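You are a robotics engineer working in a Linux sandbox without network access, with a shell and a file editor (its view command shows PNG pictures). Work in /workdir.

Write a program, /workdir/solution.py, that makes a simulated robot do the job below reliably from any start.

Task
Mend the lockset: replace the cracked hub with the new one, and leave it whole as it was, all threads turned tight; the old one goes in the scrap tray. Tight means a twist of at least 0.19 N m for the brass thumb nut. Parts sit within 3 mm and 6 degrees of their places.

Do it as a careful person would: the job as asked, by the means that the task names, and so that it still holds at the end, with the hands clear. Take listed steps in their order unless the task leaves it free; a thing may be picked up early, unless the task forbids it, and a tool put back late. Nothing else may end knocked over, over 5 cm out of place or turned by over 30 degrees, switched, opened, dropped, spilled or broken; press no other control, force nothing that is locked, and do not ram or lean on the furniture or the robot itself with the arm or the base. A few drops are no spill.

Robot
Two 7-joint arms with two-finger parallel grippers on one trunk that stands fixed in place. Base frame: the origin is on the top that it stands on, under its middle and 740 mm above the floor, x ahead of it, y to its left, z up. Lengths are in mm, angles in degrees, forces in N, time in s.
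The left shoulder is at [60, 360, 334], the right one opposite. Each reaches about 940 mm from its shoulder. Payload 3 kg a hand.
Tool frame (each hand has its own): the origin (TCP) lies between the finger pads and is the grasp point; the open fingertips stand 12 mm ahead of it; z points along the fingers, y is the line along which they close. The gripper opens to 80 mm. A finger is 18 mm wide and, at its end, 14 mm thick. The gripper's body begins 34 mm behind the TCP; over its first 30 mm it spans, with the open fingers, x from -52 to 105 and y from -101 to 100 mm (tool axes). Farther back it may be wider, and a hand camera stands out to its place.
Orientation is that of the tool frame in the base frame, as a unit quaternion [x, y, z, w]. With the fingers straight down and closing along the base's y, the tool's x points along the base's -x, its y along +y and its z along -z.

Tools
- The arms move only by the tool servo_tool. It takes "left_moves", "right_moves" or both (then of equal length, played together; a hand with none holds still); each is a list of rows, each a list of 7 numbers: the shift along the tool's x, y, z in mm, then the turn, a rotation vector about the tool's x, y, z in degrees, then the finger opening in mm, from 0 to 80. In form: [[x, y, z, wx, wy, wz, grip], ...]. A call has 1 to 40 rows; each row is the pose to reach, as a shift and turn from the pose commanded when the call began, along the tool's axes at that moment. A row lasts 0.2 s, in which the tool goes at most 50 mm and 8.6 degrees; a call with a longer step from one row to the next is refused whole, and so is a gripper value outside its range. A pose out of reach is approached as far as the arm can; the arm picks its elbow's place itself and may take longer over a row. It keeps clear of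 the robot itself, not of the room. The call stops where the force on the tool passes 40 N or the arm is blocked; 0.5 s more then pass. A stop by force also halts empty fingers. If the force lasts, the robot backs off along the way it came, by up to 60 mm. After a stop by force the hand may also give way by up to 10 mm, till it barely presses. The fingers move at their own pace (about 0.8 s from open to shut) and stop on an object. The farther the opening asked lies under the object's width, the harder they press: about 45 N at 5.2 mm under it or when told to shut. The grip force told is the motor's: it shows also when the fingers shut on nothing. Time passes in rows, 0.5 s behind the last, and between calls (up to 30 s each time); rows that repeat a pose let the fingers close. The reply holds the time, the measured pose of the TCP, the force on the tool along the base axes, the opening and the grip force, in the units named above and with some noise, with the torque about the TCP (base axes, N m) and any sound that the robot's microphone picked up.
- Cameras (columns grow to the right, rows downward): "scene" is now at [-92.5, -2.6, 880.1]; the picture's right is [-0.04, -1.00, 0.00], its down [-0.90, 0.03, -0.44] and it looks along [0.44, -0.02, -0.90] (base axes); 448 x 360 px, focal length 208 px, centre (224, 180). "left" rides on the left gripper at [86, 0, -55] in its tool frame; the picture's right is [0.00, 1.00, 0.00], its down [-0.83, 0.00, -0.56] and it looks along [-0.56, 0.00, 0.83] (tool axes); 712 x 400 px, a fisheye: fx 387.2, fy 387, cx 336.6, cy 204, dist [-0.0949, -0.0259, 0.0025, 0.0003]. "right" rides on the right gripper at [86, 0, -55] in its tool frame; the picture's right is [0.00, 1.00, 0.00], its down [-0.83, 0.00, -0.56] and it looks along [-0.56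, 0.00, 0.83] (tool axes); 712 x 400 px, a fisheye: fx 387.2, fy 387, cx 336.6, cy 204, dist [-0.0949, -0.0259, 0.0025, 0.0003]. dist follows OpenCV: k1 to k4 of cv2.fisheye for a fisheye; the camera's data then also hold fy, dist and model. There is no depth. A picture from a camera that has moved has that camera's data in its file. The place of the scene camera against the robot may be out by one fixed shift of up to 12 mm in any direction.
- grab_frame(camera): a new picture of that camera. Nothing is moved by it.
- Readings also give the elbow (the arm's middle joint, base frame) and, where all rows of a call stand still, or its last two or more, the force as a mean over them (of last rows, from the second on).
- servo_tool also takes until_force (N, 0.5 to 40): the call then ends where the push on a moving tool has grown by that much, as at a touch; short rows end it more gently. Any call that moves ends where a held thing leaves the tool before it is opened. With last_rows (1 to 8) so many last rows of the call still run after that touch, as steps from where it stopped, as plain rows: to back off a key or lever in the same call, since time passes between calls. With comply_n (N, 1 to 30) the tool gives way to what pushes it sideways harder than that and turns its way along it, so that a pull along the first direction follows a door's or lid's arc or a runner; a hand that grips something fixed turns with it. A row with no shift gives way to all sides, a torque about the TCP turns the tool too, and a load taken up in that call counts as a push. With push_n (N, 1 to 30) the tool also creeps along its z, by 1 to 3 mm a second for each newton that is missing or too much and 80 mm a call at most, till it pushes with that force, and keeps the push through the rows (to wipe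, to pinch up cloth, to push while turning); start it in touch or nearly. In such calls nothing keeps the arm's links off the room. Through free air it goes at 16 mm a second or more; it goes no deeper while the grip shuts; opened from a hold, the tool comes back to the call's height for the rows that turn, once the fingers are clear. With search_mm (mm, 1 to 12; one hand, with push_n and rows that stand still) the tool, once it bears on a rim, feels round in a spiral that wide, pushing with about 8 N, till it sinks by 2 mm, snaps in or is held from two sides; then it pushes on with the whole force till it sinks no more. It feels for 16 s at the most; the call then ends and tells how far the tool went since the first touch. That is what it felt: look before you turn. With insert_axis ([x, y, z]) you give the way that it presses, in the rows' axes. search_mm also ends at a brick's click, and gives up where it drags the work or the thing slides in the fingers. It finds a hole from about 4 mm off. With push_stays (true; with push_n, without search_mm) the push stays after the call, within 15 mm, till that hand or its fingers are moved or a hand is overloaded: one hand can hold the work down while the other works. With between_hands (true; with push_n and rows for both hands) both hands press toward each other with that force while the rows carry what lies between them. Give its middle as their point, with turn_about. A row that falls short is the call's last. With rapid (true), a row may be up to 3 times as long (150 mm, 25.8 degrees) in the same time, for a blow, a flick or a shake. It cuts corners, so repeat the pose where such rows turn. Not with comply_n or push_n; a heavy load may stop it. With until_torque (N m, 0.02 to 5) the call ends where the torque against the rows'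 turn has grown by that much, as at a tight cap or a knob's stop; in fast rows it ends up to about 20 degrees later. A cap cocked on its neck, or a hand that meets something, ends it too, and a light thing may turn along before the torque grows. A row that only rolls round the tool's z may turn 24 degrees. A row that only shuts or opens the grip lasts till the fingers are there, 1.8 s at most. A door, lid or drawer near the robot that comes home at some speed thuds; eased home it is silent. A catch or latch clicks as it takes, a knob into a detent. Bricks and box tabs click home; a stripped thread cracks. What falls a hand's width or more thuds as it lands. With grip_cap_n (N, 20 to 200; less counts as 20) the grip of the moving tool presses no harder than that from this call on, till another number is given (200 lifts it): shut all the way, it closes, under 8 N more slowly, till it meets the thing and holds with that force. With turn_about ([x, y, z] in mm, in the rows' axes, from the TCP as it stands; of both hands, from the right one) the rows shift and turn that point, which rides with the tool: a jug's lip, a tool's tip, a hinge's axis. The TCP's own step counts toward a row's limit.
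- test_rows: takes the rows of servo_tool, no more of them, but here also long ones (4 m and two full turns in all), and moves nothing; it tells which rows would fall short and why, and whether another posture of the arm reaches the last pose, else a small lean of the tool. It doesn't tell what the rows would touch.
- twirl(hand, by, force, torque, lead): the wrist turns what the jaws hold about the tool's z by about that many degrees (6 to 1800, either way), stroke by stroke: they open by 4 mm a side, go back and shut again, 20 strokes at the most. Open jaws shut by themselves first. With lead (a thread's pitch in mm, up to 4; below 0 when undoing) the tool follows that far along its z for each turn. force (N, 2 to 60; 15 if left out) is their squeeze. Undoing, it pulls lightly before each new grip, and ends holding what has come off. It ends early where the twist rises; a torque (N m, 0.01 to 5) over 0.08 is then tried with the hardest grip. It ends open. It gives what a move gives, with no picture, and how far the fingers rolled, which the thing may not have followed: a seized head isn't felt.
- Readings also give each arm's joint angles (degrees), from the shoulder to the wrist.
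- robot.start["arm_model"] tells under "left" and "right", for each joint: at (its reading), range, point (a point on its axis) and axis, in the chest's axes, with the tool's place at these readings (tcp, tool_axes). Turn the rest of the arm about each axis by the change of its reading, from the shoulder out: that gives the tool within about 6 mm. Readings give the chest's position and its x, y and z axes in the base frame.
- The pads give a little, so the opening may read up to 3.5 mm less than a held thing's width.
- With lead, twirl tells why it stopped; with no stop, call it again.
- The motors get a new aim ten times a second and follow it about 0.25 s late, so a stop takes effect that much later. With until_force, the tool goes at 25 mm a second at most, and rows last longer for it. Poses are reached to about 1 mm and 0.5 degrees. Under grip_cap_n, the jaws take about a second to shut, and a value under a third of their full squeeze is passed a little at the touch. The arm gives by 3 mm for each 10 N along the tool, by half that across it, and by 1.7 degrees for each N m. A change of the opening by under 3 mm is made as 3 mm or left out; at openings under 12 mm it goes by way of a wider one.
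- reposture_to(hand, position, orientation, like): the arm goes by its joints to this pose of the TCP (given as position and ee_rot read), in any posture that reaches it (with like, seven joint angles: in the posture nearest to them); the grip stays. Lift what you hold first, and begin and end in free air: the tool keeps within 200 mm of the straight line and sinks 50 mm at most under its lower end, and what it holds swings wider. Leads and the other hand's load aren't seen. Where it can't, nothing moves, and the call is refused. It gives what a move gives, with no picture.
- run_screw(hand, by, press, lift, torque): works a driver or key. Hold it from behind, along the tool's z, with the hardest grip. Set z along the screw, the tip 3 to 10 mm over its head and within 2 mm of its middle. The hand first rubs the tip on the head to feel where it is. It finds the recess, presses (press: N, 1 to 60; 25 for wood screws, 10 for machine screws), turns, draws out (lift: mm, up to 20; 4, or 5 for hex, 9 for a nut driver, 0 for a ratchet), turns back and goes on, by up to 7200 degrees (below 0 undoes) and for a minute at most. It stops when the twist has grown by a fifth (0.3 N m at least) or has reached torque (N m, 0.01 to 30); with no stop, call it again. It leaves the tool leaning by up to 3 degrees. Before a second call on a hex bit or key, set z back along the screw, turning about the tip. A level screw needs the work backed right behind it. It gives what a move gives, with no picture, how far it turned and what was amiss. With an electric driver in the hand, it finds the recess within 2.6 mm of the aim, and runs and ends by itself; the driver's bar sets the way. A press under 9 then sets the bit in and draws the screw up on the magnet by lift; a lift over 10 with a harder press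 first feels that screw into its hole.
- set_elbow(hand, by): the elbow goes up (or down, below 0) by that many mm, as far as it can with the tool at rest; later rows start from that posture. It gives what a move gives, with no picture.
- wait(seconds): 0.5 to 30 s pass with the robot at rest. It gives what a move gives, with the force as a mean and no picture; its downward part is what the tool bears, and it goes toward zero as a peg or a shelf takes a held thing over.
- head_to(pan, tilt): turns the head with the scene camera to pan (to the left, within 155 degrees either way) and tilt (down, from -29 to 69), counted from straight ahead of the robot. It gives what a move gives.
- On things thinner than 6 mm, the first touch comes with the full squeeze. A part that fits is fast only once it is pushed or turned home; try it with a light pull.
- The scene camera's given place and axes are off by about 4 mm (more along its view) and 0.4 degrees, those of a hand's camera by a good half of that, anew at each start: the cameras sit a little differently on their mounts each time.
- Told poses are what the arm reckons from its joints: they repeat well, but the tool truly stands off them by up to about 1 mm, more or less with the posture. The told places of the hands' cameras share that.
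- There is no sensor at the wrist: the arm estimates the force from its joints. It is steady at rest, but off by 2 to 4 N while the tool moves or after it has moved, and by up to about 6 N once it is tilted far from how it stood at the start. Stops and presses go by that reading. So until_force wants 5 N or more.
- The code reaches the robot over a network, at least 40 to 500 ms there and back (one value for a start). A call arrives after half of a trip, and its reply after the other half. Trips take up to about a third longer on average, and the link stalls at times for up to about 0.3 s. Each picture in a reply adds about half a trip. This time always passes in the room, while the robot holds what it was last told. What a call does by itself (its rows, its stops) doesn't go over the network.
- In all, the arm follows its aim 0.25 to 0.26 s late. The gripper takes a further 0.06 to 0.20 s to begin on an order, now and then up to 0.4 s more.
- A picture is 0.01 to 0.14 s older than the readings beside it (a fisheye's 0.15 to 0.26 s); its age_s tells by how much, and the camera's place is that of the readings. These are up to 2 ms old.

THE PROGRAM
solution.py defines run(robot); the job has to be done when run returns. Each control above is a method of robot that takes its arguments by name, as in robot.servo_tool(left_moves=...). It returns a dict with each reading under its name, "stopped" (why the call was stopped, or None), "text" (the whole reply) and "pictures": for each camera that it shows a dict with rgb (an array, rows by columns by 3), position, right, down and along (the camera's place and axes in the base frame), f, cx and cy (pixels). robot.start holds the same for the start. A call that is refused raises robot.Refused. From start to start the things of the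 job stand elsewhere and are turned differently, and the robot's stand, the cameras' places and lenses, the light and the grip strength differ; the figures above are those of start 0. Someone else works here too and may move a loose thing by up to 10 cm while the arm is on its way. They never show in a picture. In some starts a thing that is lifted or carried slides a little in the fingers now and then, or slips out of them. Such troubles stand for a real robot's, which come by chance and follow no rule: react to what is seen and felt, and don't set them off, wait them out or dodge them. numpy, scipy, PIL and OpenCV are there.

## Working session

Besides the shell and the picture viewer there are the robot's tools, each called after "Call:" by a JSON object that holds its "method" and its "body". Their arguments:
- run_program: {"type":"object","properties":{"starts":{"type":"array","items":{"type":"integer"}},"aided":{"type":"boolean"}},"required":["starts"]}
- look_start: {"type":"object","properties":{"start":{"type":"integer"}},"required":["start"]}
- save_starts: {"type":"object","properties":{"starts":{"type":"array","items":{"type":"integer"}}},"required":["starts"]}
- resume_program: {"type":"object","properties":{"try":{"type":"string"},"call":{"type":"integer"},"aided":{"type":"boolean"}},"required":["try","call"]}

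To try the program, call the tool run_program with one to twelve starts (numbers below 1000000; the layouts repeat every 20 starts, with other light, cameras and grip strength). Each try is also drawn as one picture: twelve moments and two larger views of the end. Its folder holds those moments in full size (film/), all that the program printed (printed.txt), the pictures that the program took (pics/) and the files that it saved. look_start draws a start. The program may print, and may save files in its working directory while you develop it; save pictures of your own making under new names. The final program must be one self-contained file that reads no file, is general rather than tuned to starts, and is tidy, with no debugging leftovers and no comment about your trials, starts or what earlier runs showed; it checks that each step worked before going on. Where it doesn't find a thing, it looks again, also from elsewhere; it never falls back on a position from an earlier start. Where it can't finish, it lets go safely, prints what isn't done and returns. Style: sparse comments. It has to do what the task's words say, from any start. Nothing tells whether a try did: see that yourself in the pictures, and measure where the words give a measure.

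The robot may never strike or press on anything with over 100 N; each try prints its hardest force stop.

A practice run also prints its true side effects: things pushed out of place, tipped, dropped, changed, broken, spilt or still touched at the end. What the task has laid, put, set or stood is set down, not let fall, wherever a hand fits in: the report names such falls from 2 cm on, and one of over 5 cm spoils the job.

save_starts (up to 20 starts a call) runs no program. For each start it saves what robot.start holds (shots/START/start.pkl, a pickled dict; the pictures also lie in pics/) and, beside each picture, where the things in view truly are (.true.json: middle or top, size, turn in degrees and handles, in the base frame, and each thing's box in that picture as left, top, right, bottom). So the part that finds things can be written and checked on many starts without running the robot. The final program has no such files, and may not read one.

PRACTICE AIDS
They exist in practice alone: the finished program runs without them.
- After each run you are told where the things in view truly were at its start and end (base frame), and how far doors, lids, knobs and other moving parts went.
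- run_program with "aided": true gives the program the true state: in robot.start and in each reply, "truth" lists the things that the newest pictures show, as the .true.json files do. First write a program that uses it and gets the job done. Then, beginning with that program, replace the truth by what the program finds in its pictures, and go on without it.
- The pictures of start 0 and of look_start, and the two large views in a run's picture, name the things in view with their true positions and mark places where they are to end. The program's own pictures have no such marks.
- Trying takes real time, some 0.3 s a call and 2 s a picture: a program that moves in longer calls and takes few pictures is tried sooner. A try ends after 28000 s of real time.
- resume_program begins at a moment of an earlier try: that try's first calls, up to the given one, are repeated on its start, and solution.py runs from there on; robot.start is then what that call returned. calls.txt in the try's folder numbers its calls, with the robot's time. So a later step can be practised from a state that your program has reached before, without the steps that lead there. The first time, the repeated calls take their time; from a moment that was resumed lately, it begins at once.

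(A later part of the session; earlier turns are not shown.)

View /workdir/v/all0.png

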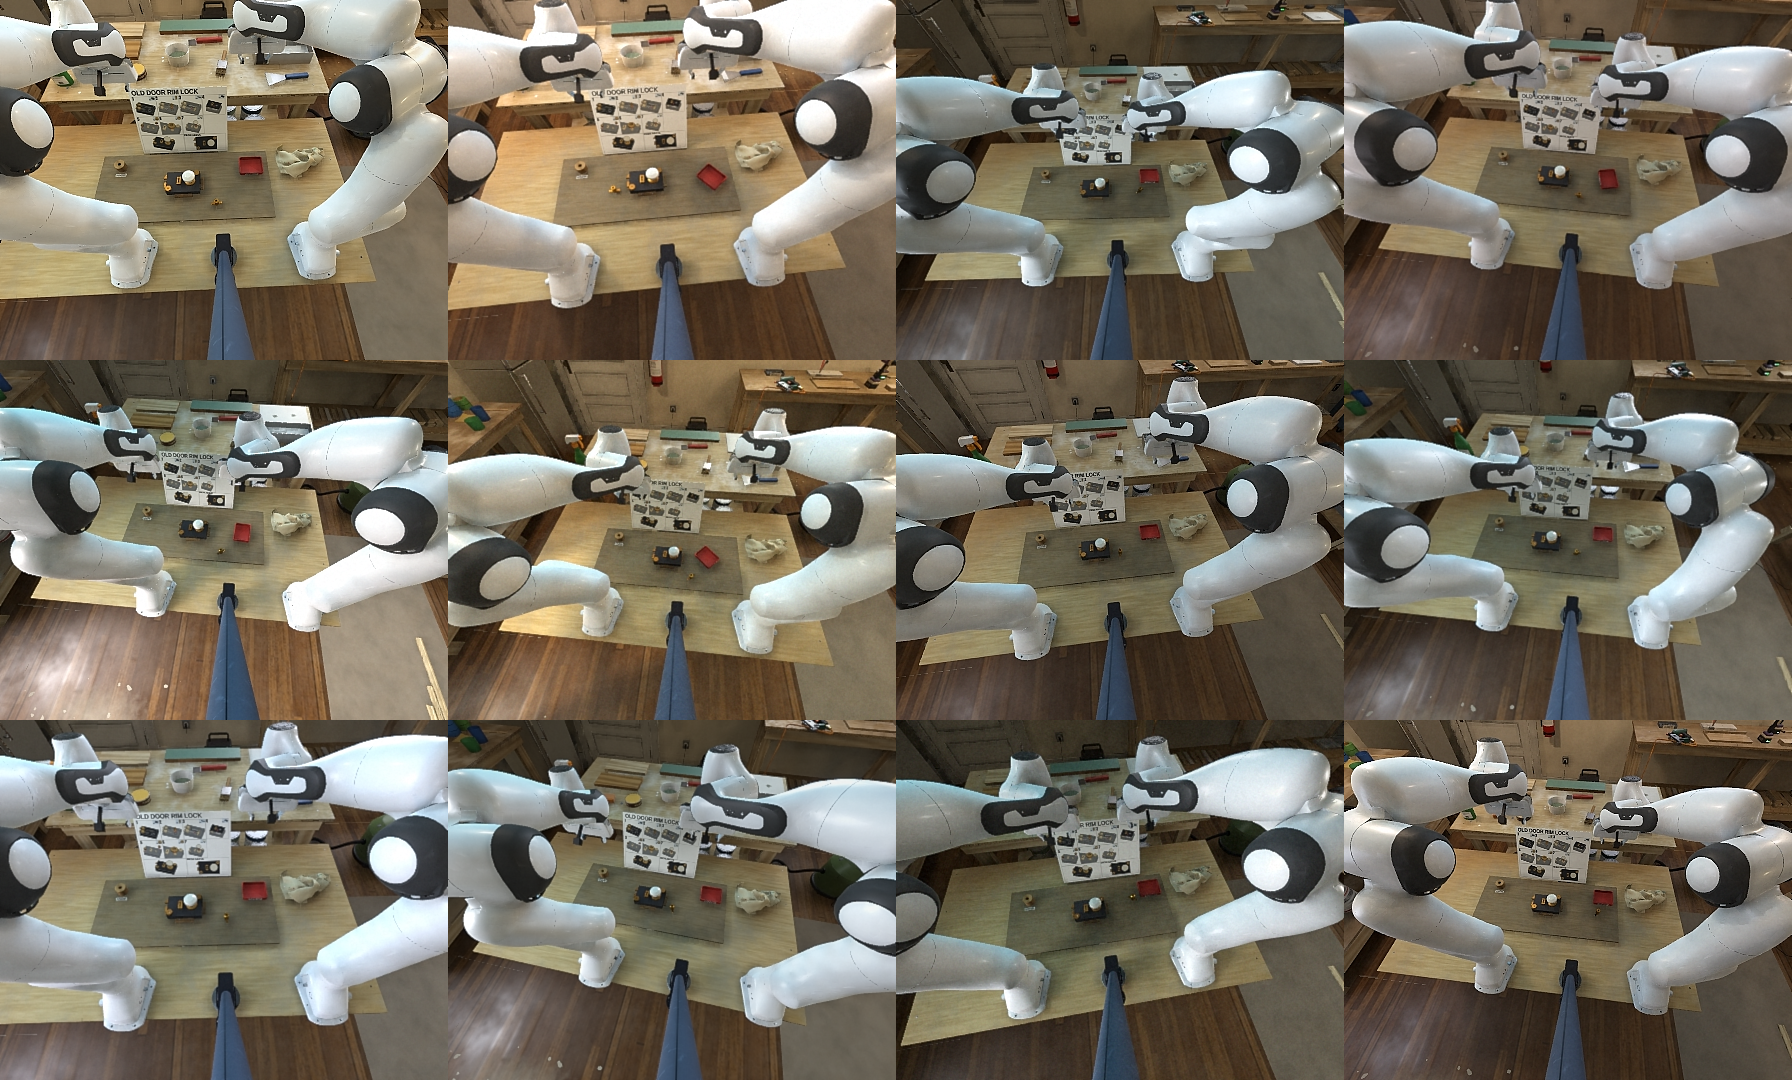

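View /workdir/v/all1.png

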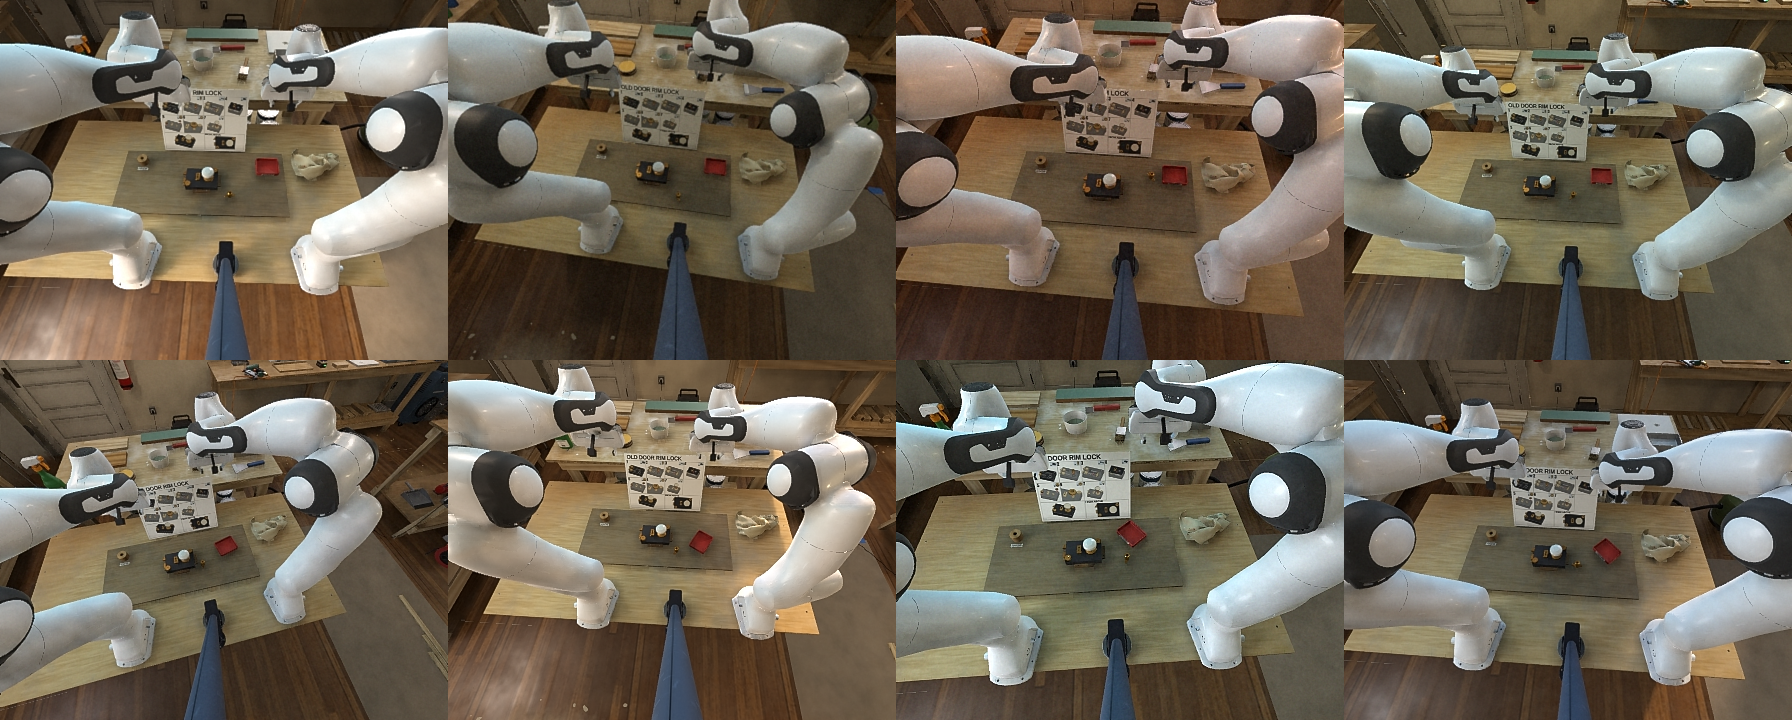

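```bash
cd /workdir; mkdir -p dev; cat > dev/base.py <<'E'
import numpy as np, cv2, pickle
from scipy.spatial.transform import Rotation as Rot

def down(yaw=0.0, pitch=0.0):
    return Rot.from_euler('z', yaw, degrees=True) * Rot.from_euler('y', -pitch, degrees=True) * Rot.from_quat([0, 1, 0, 0])

class Arm:
    def __init__(s, robot, side):
        s.robot, s.side = robot, side
        s.take(robot.start)
        s.p, s.R, s.grip = s.pos.copy(), s.rot, 80.0
    def take(s, r):
        s.r = r
        s.pos = np.array(r[s.side + '_position']); s.rot = Rot.from_quat(r[s.side + '_ee_rot'])
        s.force = np.array(r[s.side + '_force']); s.width = r[s.side + '_gripper_width']
        return r
    def move(s, p=None, R=None, grip=None, step=40, astep=8, hold=0, **kw):
        p = s.p if p is None else np.array(p, float); R = s.R if R is None else R
        g = s.grip if grip is None else grip
        d = s.R.inv().apply(p - s.p); w = (s.R.inv() * R).as_rotvec(degrees=True)
        n = int(max(1, np.ceil(np.linalg.norm(d) / step), np.ceil(np.linalg.norm(w) / astep)))
        rows = [[*(d * k / n), *(w * k / n), g] for k in range(1, n + 1)]
        rows += [rows[-1]] * hold
        r = s.take(s.robot.servo_tool(**{s.side + '_moves': [[float(v) for v in x] for x in rows]}, **kw))
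        s.grip = g
        if r['stopped']:
            s.p, s.R = s.pos.copy(), s.rot
        else:
            s.p, s.R = p, R
        print('MOVE', s.side, np.round(p, 1), g, kw, '->', s.pos, s.force, s.width, r[s.side+'_grip_force'], r['stopped'], 't', r['time_s'], list(r.get('pictures', {})))
        return r
    def snap(s, name):
        r = s.robot.grab_frame(camera=s.side)
        pickle.dump(r, open(name + '.pkl', 'wb'))
        return r
E
cat dev/base.py > solution.py; cat >> solution.py <<'E'

def run(robot):
    L = Arm(robot, 'left')
    c = np.array([325., 170., 0])
    r = L.move([450, 170, 300]); print(r['text'])
    R = down(0, 20)
    cam = np.array([86, 0, -55.])
    n = np.array([-0.81, 0, 0.59]); u = np.array([0.59, 0, 0.81])
    ctr = np.array([605, 170, 133.])
    L.move(ctr + 260 * n - R.apply(cam), R, hold=2); r = L.snap('leaf'); print(r['text'])
    k = 0
    for v in (70, -30):
        for y in ((130, 0, -130) if v > 0 else (-130, 0, 130)):
            L.move(ctr + 170 * n + v * u + [0, y, 0] - R.apply(cam), R, hold=2); L.snap(f'leaf{k}'); k += 1
    L.move([400, 170, 220], down(0))
    L.move([330, 170, 130], down(0), hold=2); L.snap('lock0')
    R = down(0, -34)
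    L.move(np.array([325, 170, 230]) - R.apply(cam), R, hold=2); L.snap('lock1')
    L.move([330, 170, 150], down(60), hold=2); L.snap('lock2')
    L.move([330, 170, 150], down(-60), hold=2); L.snap('lock3')
    L.move([380, 500, 100], down(0), hold=2); L.snap('post')
    L.move([330, 170, 200], down(0))
    L.move([240, 23, 100], down(0), hold=2); L.snap('hub0')
    L.move([225, 23, 70], down(-40), hold=2); L.snap('hub1')
    L.move([225, 23, 200], down(0), hold=2)
E
```

```text
(no output)
```

Call:
{"method": "run_program", "body": {"starts": [0], "aided": true}}

```text
start 0: the program ran to its end; ended at 45 s after 32 calls; force stops 0; side effects: none; picture: runs/002_start0/film.png
truly, at the start (base frame, mm): new hub middle [225.0, 23.0, 31.0], turned -175.0 degrees; lock cover middle [325.0, 170.0, 49.0], turned -90.0 degrees; knob rose middle [325.0, 138.0, 49.0], turned -90.0 degrees; porcelain door knob middle [325.0, 138.0, 64.0], turned -90.0 degrees; brass thumb nut middle [289.0, 231.0, 50.0], turned -90.0 degrees; brass thumb nut middle [361.0, 109.0, 50.0], turned -90.0 degrees; scrap tray top [405.0, -145.0, 16.0], turned -90.0 degrees; lock leaflet middle [605.0, 170.0, 133.0], turned -90.0 degrees; wax tin middle [890.0, 410.0, 175.0], turned 90.0 degrees; filler spreader middle [831.0, -357.0, 169.0], turned 95.0 degrees; paint brush middle [952.0, -32.0, 167.0], turned 170.0 degrees; wax pad middle [880.0, 570.0, 175.0]; mud pan middle [1000.0, -350.0, 190.0], turned 90.0 degrees; scrap tray middle [405.0, -145.0, 23.0], turned -90.0 degrees
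truly, at the end (base frame, mm): new hub middle [225.0, 23.0, 31.0], turned -175.0 degrees; lock cover middle [325.0, 170.0, 49.0], turned -90.0 degrees; knob rose middle [325.0, 138.0, 49.0], turned -90.0 degrees; porcelain door knob middle [325.0, 138.0, 64.0], turned -90.0 degrees; brass thumb nut middle [361.0, 109.0, 50.0], turned -90.0 degrees; scrap tray top [405.0, -145.0, 16.0], turned -90.0 degrees; lock case middle [325.0, 178.0, 34.0], turned -90.0 degrees; lock work board middle [325.0, 170.0, 24.0], turned -90.0 degrees; scrap tray middle [405.0, -145.0, 23.0], turned -90.0 degrees; filler spreader middle [831.0, -357.0, 169.0], turned 95.0 degrees; paint brush middle [952.0, -32.0, 167.0], turned 170.0 degrees; lock leaflet middle [605.0, 170.0, 133.0], turned -90.0 degrees; mud pan middle [1000.0, -350.0, 190.0], turned 90.0 degrees
00.8] [2.4 1.9 0.7] 79.9 0.0 None t 2.2 []
time_s: 2.2
left_position: [449.4, 169.5, 300.8]
left_ee_rot: [0.0, 1.0, 0.0, 0.0]
left_force: [2.4, 1.9, 0.7]
left_wrist_torque: [-0.18, 0.31, 0.04]
left_gripper_width: 79.9
left_grip_force: 0.0
left_joint angles: [9.2, -18.3, 16.3, 142.5, 6.1, 55.2, 21.2]
left_elbow: [33.0, 340.9, 658.9]
right_position: [667.5, -144.6, 374.0]
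right_ee_rot: [0.0, 1.0, 0.0, 0.0]
right_force: [0.2, -0.2, 0.2]
right_wrist_torque: [0.01, 0.03, -0.02]
right_gripper_width: 79.9
right_grip_force: 0.1
right_joint angles: [14.3, 15.9, 6.1, 91.4, -1.8, 72.8, 20.6]
right_elbow: [218.0, -311.0, 616.1]
left joints allow a turn about the tool's z of: [240.0, -130.0]
chest position: [-0.2, -0.0, 334.1]
chest axes: [[1.0, 0.0, 0.0], [0.0, 1.0, 0.0], [0.0, 0.0, 1.0]]
head pan, tilt: [-2.2, 64.1]
MOVE left [494.  170.  264.1] 80.0 {} -> [494.5 169.8 264.3] [0.4 1.9 2.1] 79.9 0.0 None t 4.1 []
taken
MOVE left [608.2 300.  267.7] 80.0 {} -> [608.1 300.  267.8] [-0.5 -0.1  0. ] 79.9 0.1 None t 6.4 []
MOVE left [608.2 170.  267.7] 80.0 {} -> [608.  169.8 267.7] [1.4 0.7 1.1] 79.9 0.1 None t 8.6 []
MOVE left [608.2  40.  267.7] 80.0 {} -> [608.1  40.  267.7] [-0.6 -0.1  1.1] 79.9 0.1 None t 10.8 []
MOVE left [549.2  40.  186.7] 80.0 {} -> [548.8  39.5 187.2] [0.6 2.2 1.7] 79.9 0.0 None t 12.8 []
MOVE left [549.2 170.  186.7] 80.0 {} -> [549.1 170.  187.1] [1.8 0.2 1.4] 79.9 0.2 None t 14.9 []
MOVE left [549.2 300.  186.7] 80.0 {} -> [548.9 299.8 186.7] [1.  1.7 1. ] 79.9 0.1 None t 17.1 []
MOVE left [400. 170. 220.] 80.0 {} -> [399.6 169.4 220.4] [ 1.1  1.  -0.5] 79.9 0.1 None t 19.3 []
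MOVE left [330. 170. 130.] 80.0 {} -> [329.9 169.8 130.2] [0.9 1.9 0.8] 79.9 0.2 None t 21.0 []
MOVE left [365.5 170.  136.3] 80.0 {} -> [366.1 170.3 136.7] [ 0.7  2.1 -1.2] 79.9 0.1 None t 23.4 []
MOVE left [330. 170. 150.] 80.0 {} -> [330.4 169.6 149.6] [2.3 1.1 0.2] 79.9 0.0 None t 26.5 []
MOVE left [330. 170. 150.] 80.0 {} -> [330.1 170.3 150.3] [ 0.9  1.8 -0.1] 79.9 0.0 None t 30.9 []
MOVE left [380. 500. 100.] 80.0 {} -> [379.2 500.4  99.7] [ 1.   2.3 -0.8] 79.9 0.1 None t 34.5 []
MOVE left [330. 170. 200.] 80.0 {} -> [329.7 169.7 200.2] [ 0.3  1.6 -0.6] 79.9 0.1 None t 37.3 []
MOVE left [240.  23. 100.] 80.0 {} -> [240.3  22.7 100.3] [1.2 2.6 0.5] 79.9 0.0 None t 39.6 []
MOVE left [225.  23.  70.] 80.0 {} -> [225.   22.8  70. ] [0.3 0.5 0.3] 79.9 0.0 None t 42.0 []
MOVE left [225.  23. 200.] 80.0 {} -> [224.5  22.6 200.1] [ 1.6  0.3 -0.6] 79.9 0.1 None t 44.5 []
```

```bash
cd /workdir; ls -R runs/002_start0 | head -80; cat runs/002_start0/calls.txt | head; ls; python3 -c "
import pickle,glob
from PIL import Image
import numpy as np
for f in glob.glob('runs/002_start0/**/leaf.pkl',recursive=True):
    r=pickle.load(open(f,'rb')); print(r.keys()); print(r['truth'])
"
```

```text
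runs/002_start0:
calls.txt
film
film.png
hub0.pkl
hub1.pkl
leaf.pkl
leaf0.pkl
leaf1.pkl
leaf2.pkl
leaf3.pkl
leaf4.pkl
leaf5.pkl
lock0.pkl
lock1.pkl
lock2.pkl
lock3.pkl
pics
post.pkl
printed.txt
solution.py

runs/002_start0/film:
00_0s.png
01_6s.png
02_6s.png
03_13s.png
04_19s.png
05_19s.png
06_27s.png
07_27s.png
08_34s.png
09_40s.png
10_40s.png
11_45s.png

runs/002_start0/pics:
000_left.json
000_left.png
000_right.json
000_right.png
000_scene.json
000_scene.png
003_left.json
003_left.png
006_left.json
006_left.png
008_left.json
008_left.png
010_left.json
010_left.png
013_left.json
013_left.png
015_left.json
015_left.png
017_left.json
017_left.png
021_left.json
021_left.png
023_left.json
023_left.png
026_left.json
026_left.png
028_left.json
028_left.png
031_left.json
031_left.png
035_left.json
035_left.png
037_left.json
037_left.png
1 2.2 s servo_tool
2 4.1 s servo_tool
3 4.2 s grab_frame
4 6.4 s servo_tool
5 6.6 s grab_frame
6 8.6 s servo_tool
7 8.8 s grab_frame
8 10.8 s servo_tool
9 11.0 s grab_frame
10 12.8 s servo_tool
dev
dump.py
pics
runs
shots
solution.py
start0
v
dict_keys(['stopped', 'text', 'taken', 'truth', 'pictures'])
[{'name': 'new hub', 'centre': [225.0, 23.0, 31.0], 'size': [19.0, 48.0, 38.0], 'yaw': -175.0, 'tilt': 0, 'foot_top_z': [12.0, 50.0]}, {'name': 'lock cover', 'centre': [325.0, 170.0, 49.0], 'size': [150.0, 100.0, 17.0], 'yaw': -90.0, 'tilt': 0, 'foot_top_z': [40.0, 57.0]}, {'name': 'knob rose', 'centre': [325.0, 138.0, 49.0], 'size': [46.0, 46.0, 12.0], 'yaw': -90.0, 'tilt': 0, 'foot_top_z': [43.0, 56.0]}, {'name': 'porcelain door knob', 'centre': [325.0, 138.0, 64.0], 'size': [54.0, 54.0, 82.0], 'yaw': -90.0, 'tilt': 0, 'foot_top_z': [24.0, 105.0]}, {'name': 'brass thumb nut', 'centre': [361.0, 109.0, 50.0], 'size': [25.0, 25.0, 14.0], 'yaw': -90.0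, 'tilt': 0, 'foot_top_z': [43.0, 57.0]}, {'name': 'scrap tray', 'top': [405.0, -145.0, 16.0], 'size': [98.0, 78.0], 'yaw': -90.0}, {'name': 'lock leaflet', 'centre': [605.0, 170.0, 133.0], 'size': [420.0, 193.0, 265.0], 'yaw': -90.0, 'tilt': 0, 'foot_top_z': [0.0, 265.0]}, {'name': 'lock case', 'centre': [325.0, 178.0, 34.0], 'size': [167.0, 100.0, 43.0], 'yaw': -90.0, 'tilt': 0, 'foot_top_z': [12.0, 55.0]}, {'name': 'lock work board', 'centre': [325.0, 170.0, 24.0], 'size': [800.0, 340.0, 48.0], 'yaw': -90.0, 'tilt': 0, 'foot_top_z': [0.0, 48.0]}, {'name': 'filler spreader', 'centre': [831.0, -357.0, 169.0], 'size': [215.0, 100.0, 18.0], 'yaw': 95.0, 'tilt': 0, 'foot_top_z': [160.0, 178.0]}, {'name': 'paint brush', 'centre': [952.0, -32.0, 167.0], 'size': [215.0, 50.0, 14.0], 'yaw': 170.0, 'tilt': 0, 'foot_top_z': [160.0, 174.0]}, {'name': 'scrap tray', 'centre': [405.0, -145.0, 23.0], 'size': [110.0, 90.0, 22.0], 'yaw': -90.0, 'tilt': 0, 'foot_top_z': [12.0, 34.0]}, {'name': 'mud pan', 'centre': [1000.0, -350.0, 190.0], 'size': [300.0, 120.0, 60.0], 'yaw': 90.0, 'tilt': 0, 'foot_top_z': [160.0, 220.0]}]
```

```bash
cd /workdir; cat > dev/cam.py <<'E'
import numpy as np, cv2, pickle, json
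from PIL import Image
def project(pic, P):
    P = np.asarray(P, float) - np.asarray(pic['position'])
    x, y, z = P @ np.asarray(pic['right']), P @ np.asarray(pic['down']), P @ np.asarray(pic['along'])
    if pic.get('model') == 'fisheye':
        r = np.hypot(x, y) + 1e-9; t = np.arctan2(r, z); k = pic['dist']; t2 = t * t
        d = t * (1 + t2 * (k[0] + t2 * (k[1] + t2 * (k[2] + t2 * k[3])))) / r
        return np.stack([pic['cx'] + pic['f'] * x * d, pic['cy'] + pic['fy'] * y * d], -1)
    return np.stack([pic['cx'] + pic['f'] * x / z, pic['cy'] + pic['f'] * y / z], -1)
def rect(pic, o, u, v, w, h, s):
    a, b = np.meshgrid((np.arange(int(w * s)) + .5) / s - w / 2, (np.arange(int(h * s)) + .5) / s - h / 2)
    P = np.asarray(o, float) + a[..., None] * np.asarray(u, float) + b[..., None] * np.asarray(v, float)
    m = project(pic, P).astype(np.float32)
    return cv2.remap(np.ascontiguousarray(pic['rgb']), m[..., 0], m[..., 1], cv2.INTER_CUBIC)
def load(f):
    if f.endswith('.pkl'):
        return list(pickle.load(open(f, 'rb'))['pictures'].values())[0]
    p = json.load(open(f[:-4] + '.json')); p['rgb'] = np.array(Image.open(f).convert('RGB')); return p
E
python3 -c "
import sys; sys.path.insert(0,'dev')
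from cam import *
d='runs/002_start0/'
g=lambda n: load(d+n+'.pkl')['rgb'][::-1,::-1]
Image.fromarray(cv2.resize(g('leaf'),None,fx=2,fy=2,interpolation=cv2.INTER_CUBIC)).save('v/a.png')
Image.fromarray(np.vstack([np.hstack([g('leaf0'),g('leaf1'),g('leaf2')]),np.hstack([g('leaf5'),g('leaf4'),g('leaf3')])])).save('v/b.png')
Image.fromarray(np.vstack([np.hstack([g('lock0'),g('lock1')]),np.hstack([g('lock2'),g('lock3')]),np.hstack([g('post'),g('hub1')])])).save('v/c.png')
"
```

```text
(no output)
```

View /workdir/v/a.png

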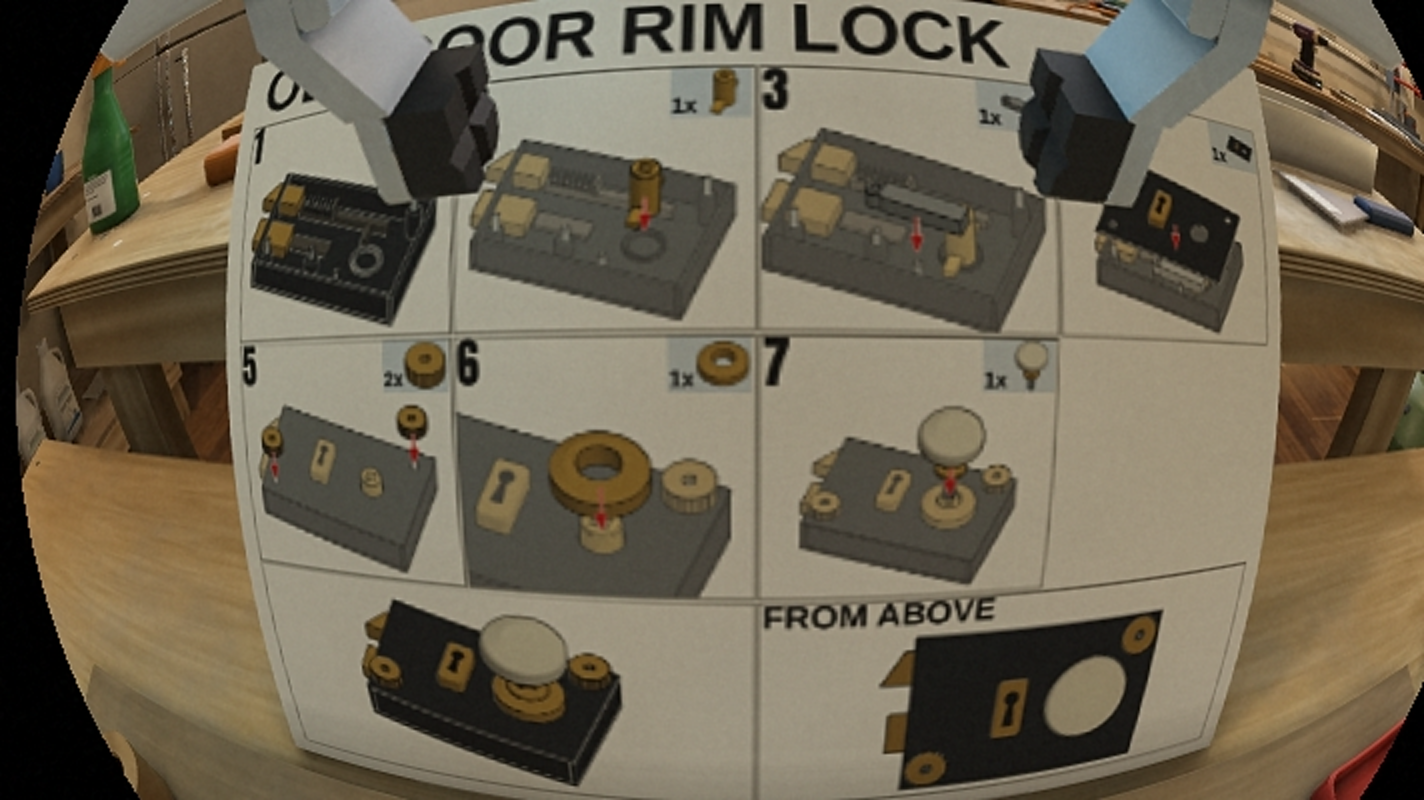

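View /workdir/v/b.png

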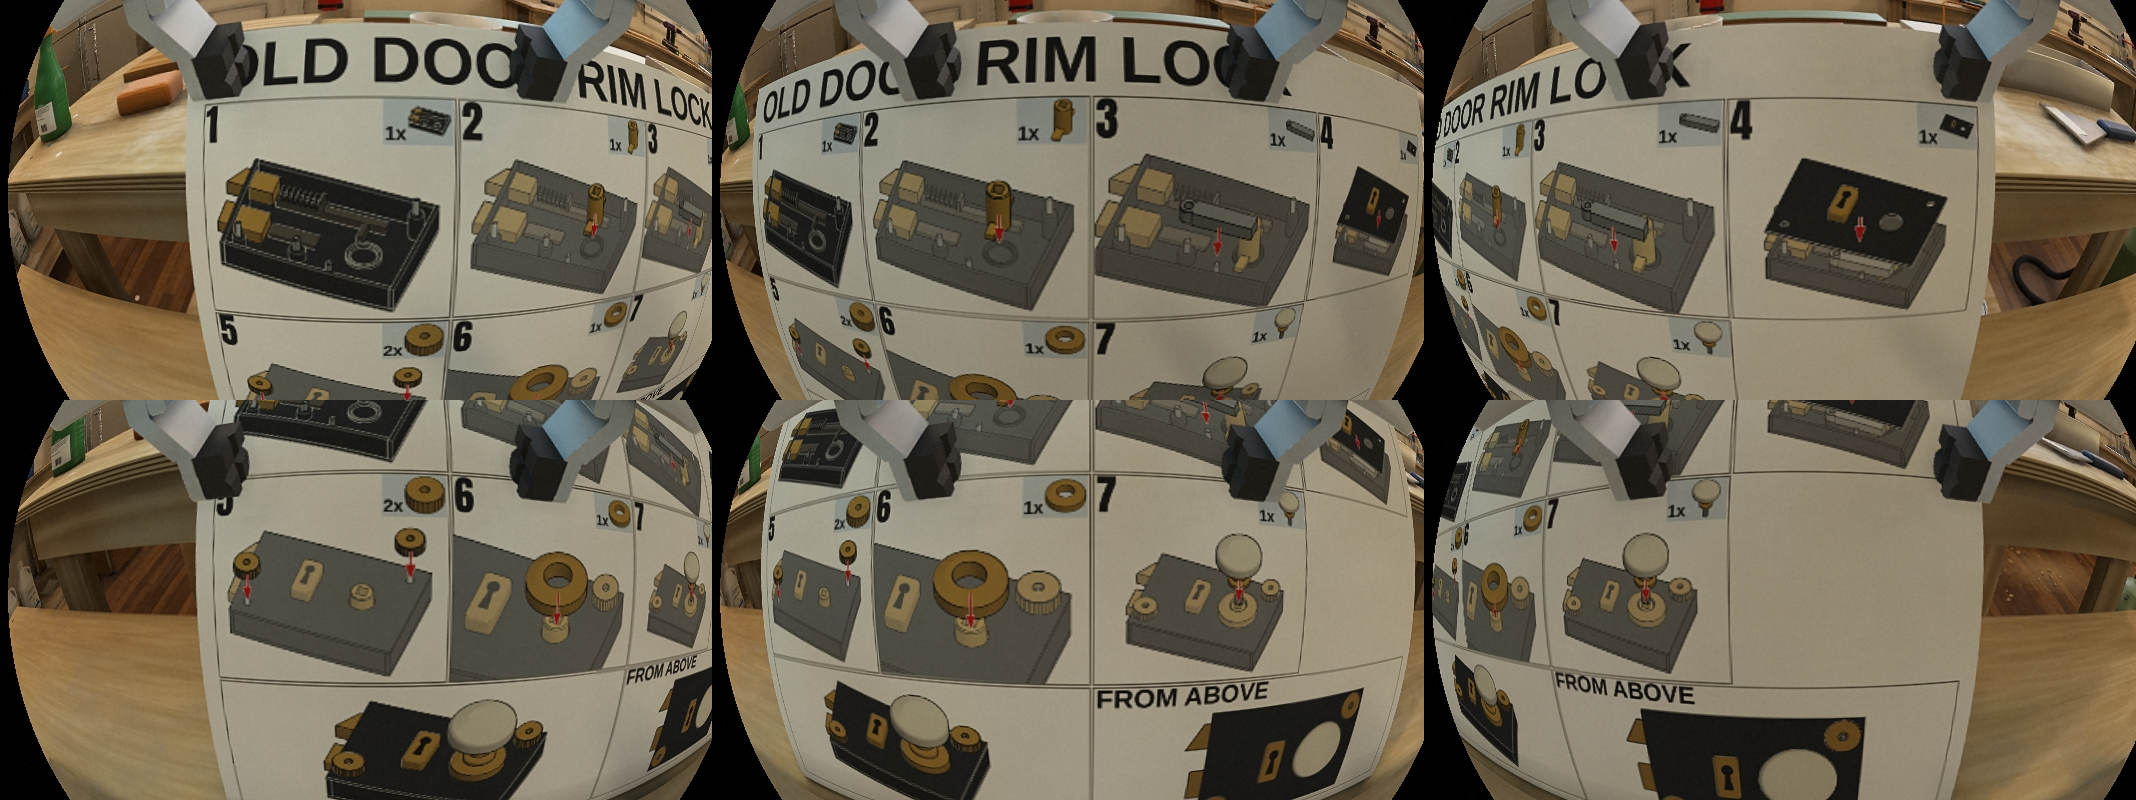

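View /workdir/v/c.png

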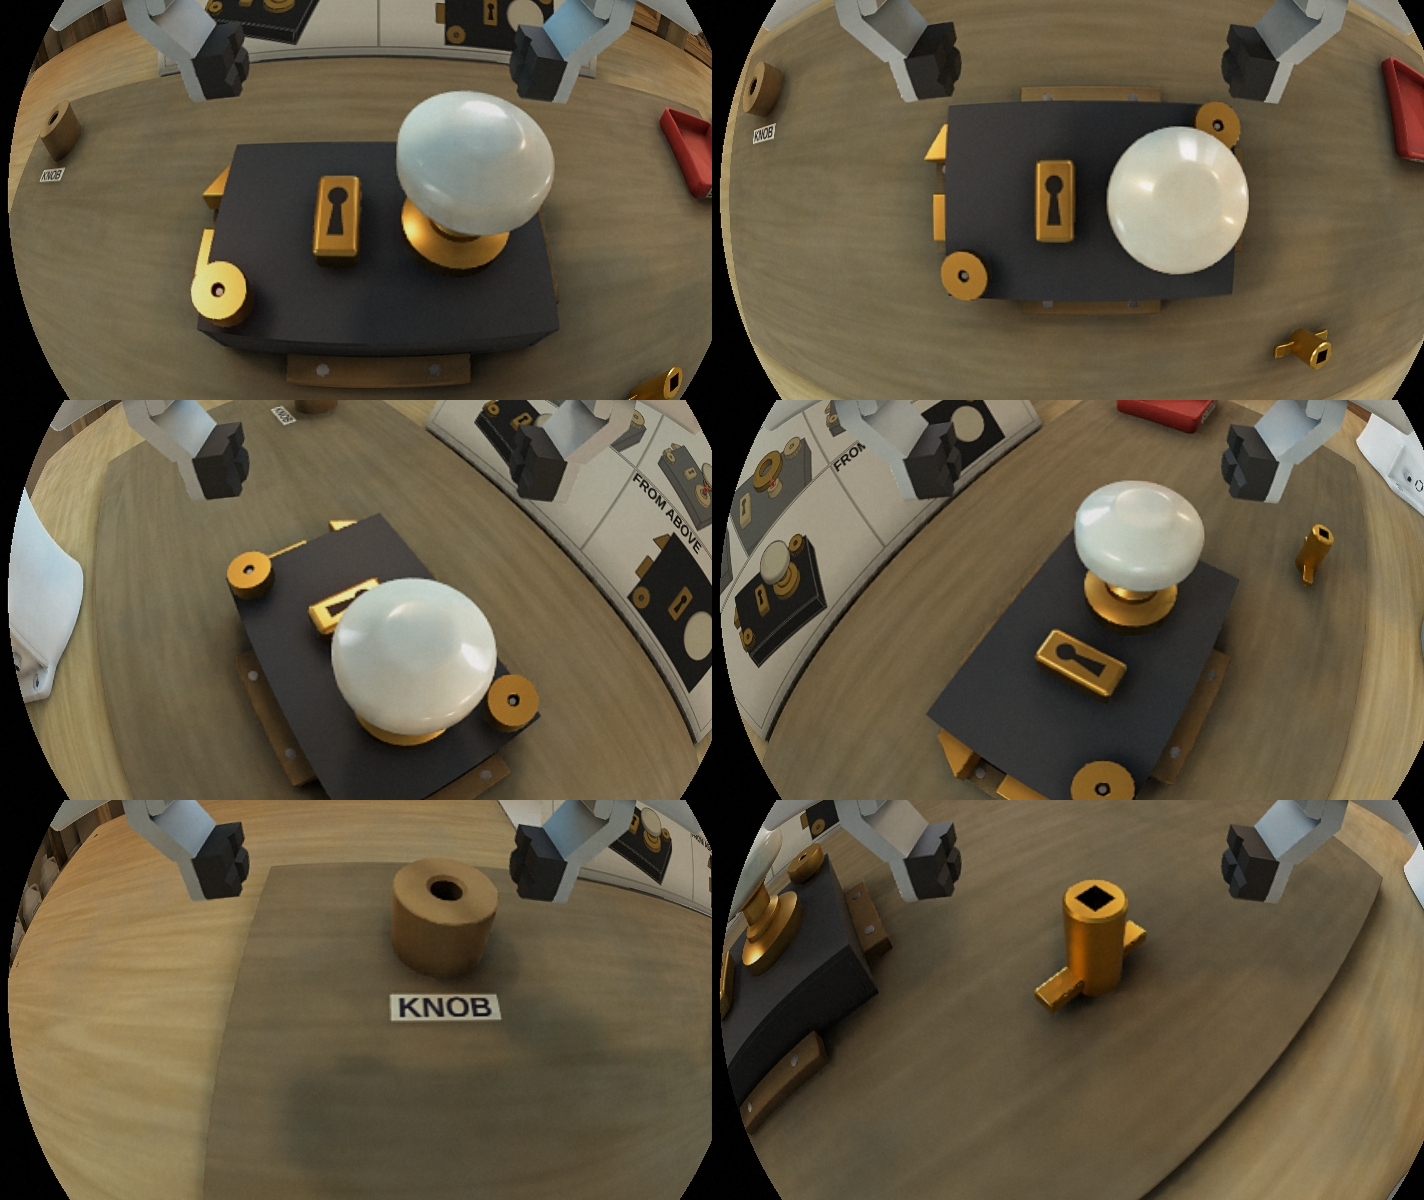

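```bash
cd /workdir; python3 -c "
import sys; sys.path.insert(0,'dev')
from cam import *
d='runs/002_start0/'
g=lambda n: load(d+n+'.pkl')['rgb'][::-1,::-1]
z=lambda a: cv2.resize(np.ascontiguousarray(a),None,fx=3.4,fy=3.4,interpolation=cv2.INTER_CUBIC)
a=z(g('leaf0')[95:320,205:460]); b=z(g('leaf1')[95:320,130:385]); c=z(g('leaf1')[95:320,365:620]); e=z(g('leaf2')[95:320,300:555])
im=np.vstack([np.hstack([a,b]),np.hstack([c,e])])
im=(255*(im/255.)**0.7).astype(np.uint8)
Image.fromarray(im).save('v/a.png')
"
```

```text
(no output)
```

View /workdir/v/a.png

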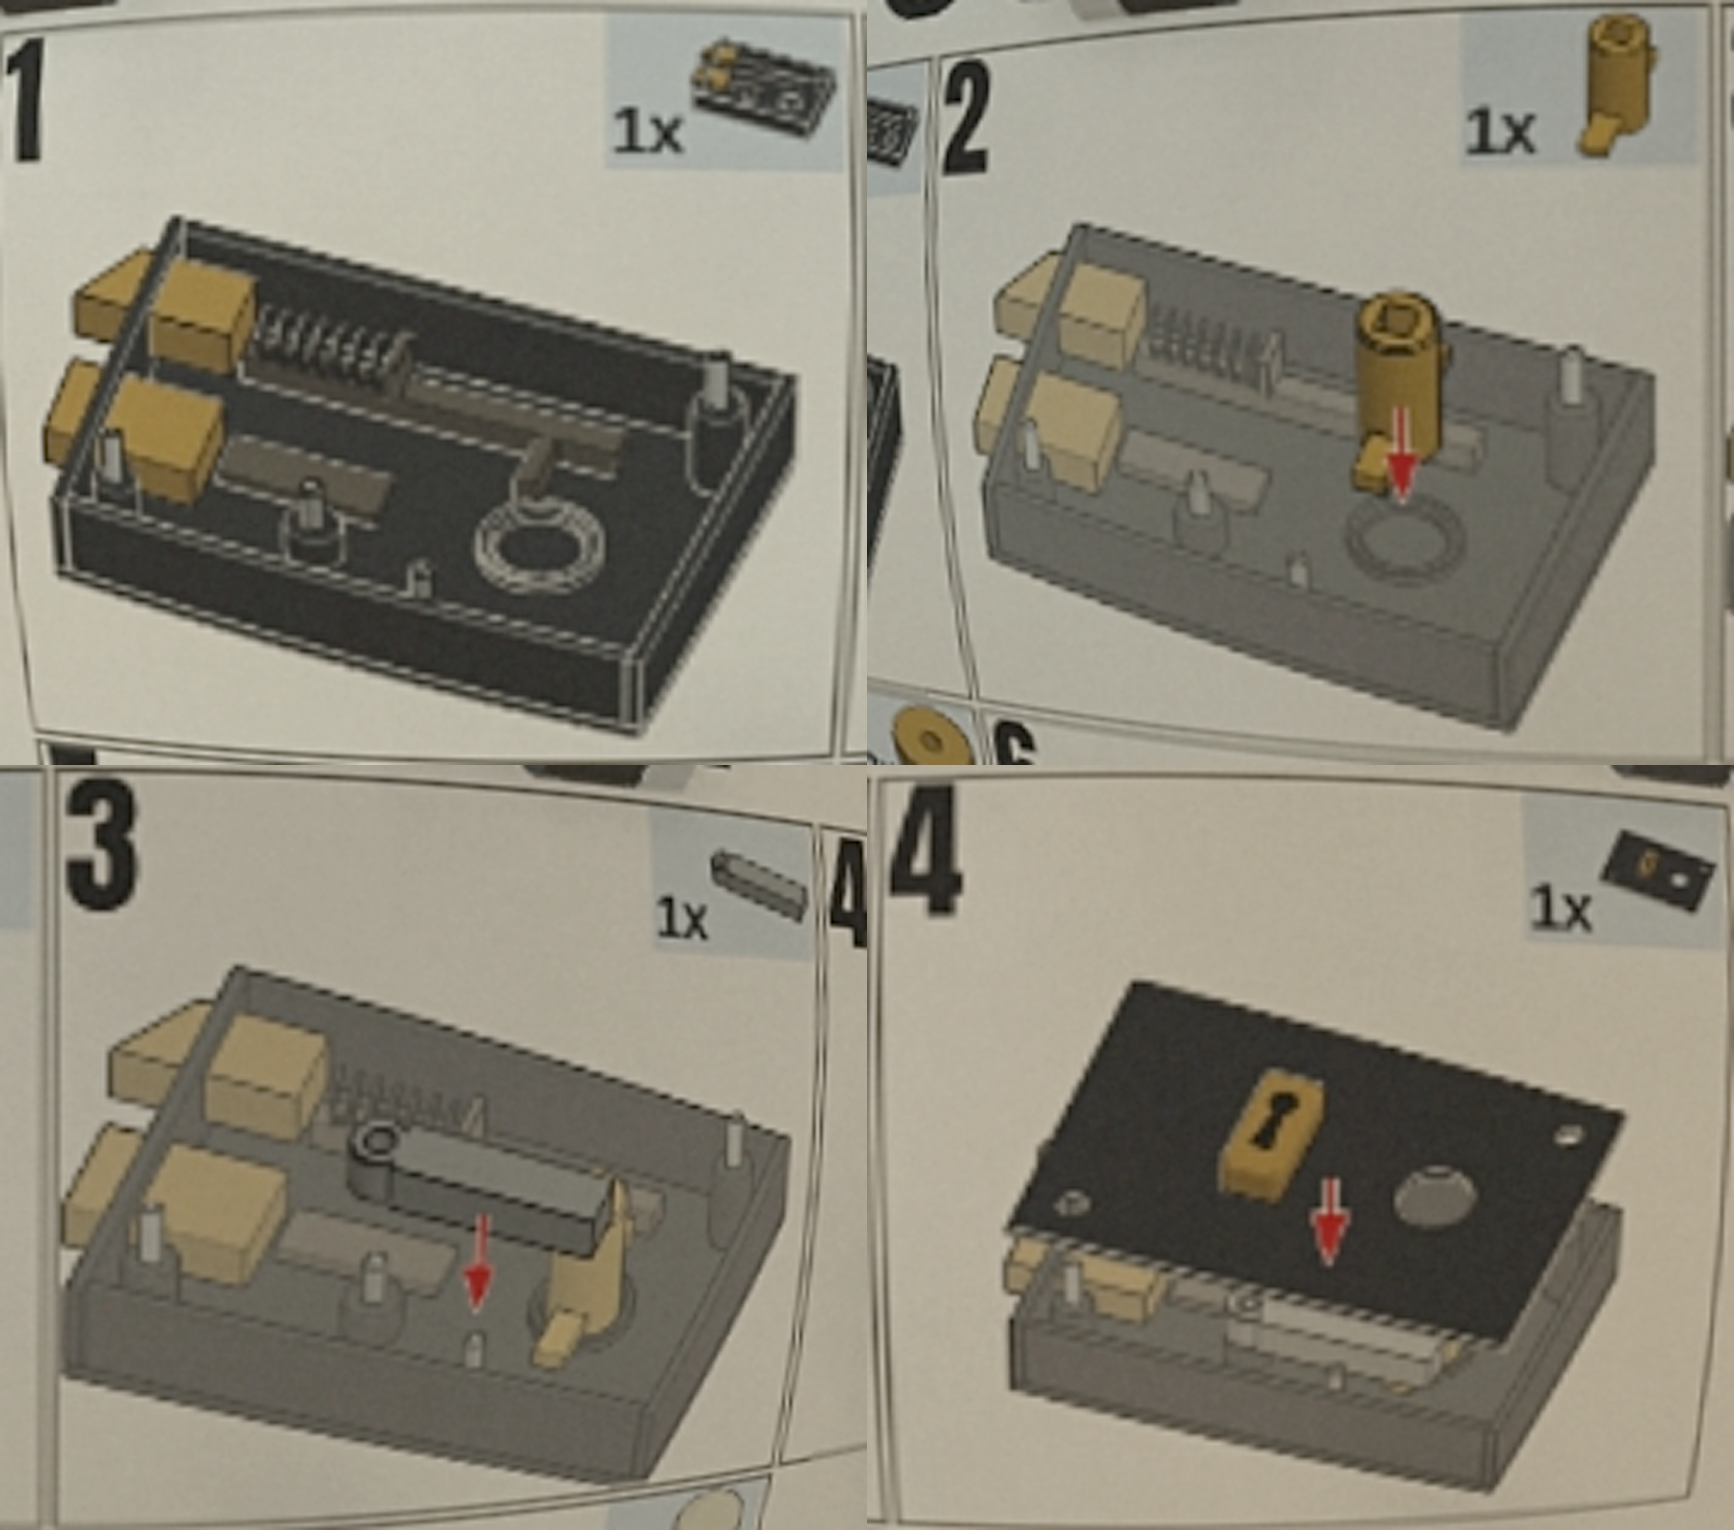

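```bash
cd /workdir; cat >> dev/cam.py <<'E'
def top(pic, c, w, h, s):
    "view from above: +x up, +y left"
    return rect(pic, c, [0, -1, 0], [-1, 0, 0], w, h, s)
def grid(im, c, w, h, s, step=10):
    im = im.copy()
    for k in range(-int(w/2/step), int(w/2/step) + 1):
        x = int((w/2 + k*step) * s); ov = im.copy(); cv2.line(ov, (x, 0), (x, im.shape[0]), (0, 255, 255), 1); im = cv2.addWeighted(ov, .35, im, .65, 0)
        cv2.putText(im, f'{c[1]-k*step:g}', (x + 2, 12), 0, .35, (255, 255, 0))
    for k in range(-int(h/2/step), int(h/2/step) + 1):
        y = int((h/2 + k*step) * s); ov = im.copy(); cv2.line(ov, (0, y), (im.shape[1], y), (0, 255, 255), 1); im = cv2.addWeighted(ov, .35, im, .65, 0)
        cv2.putText(im, f'{c[0]-k*step:g}', (2, y - 2), 0, .35, (255, 255, 0))
    return im
def gtop(pic, c, w, h, s, step=10, gam=0.7):
    im = top(pic, c, w, h, s); im = (255 * (im / 255.) ** gam).astype(np.uint8)
    return grid(im, c, w, h, s, step)
E
python3 -c "
import sys; sys.path.insert(0,'dev')
from cam import *
d='runs/002_start0/'
a=gtop(load(d+'post.pkl'),[420,470,48],80,80,6)
b=gtop(load(d+'hub1.pkl'),[225,23,50],80,80,6)
c=gtop(load(d+'hub0.pkl'),[225,23,20],80,80,6)
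e=gtop(load(d+'lock1.pkl'),[325,170,57],240,130,6)
Image.fromarray(np.vstack([np.hstack([a,b,c]),e])).save('v/a.png')
"
```

```text
(no output)
```

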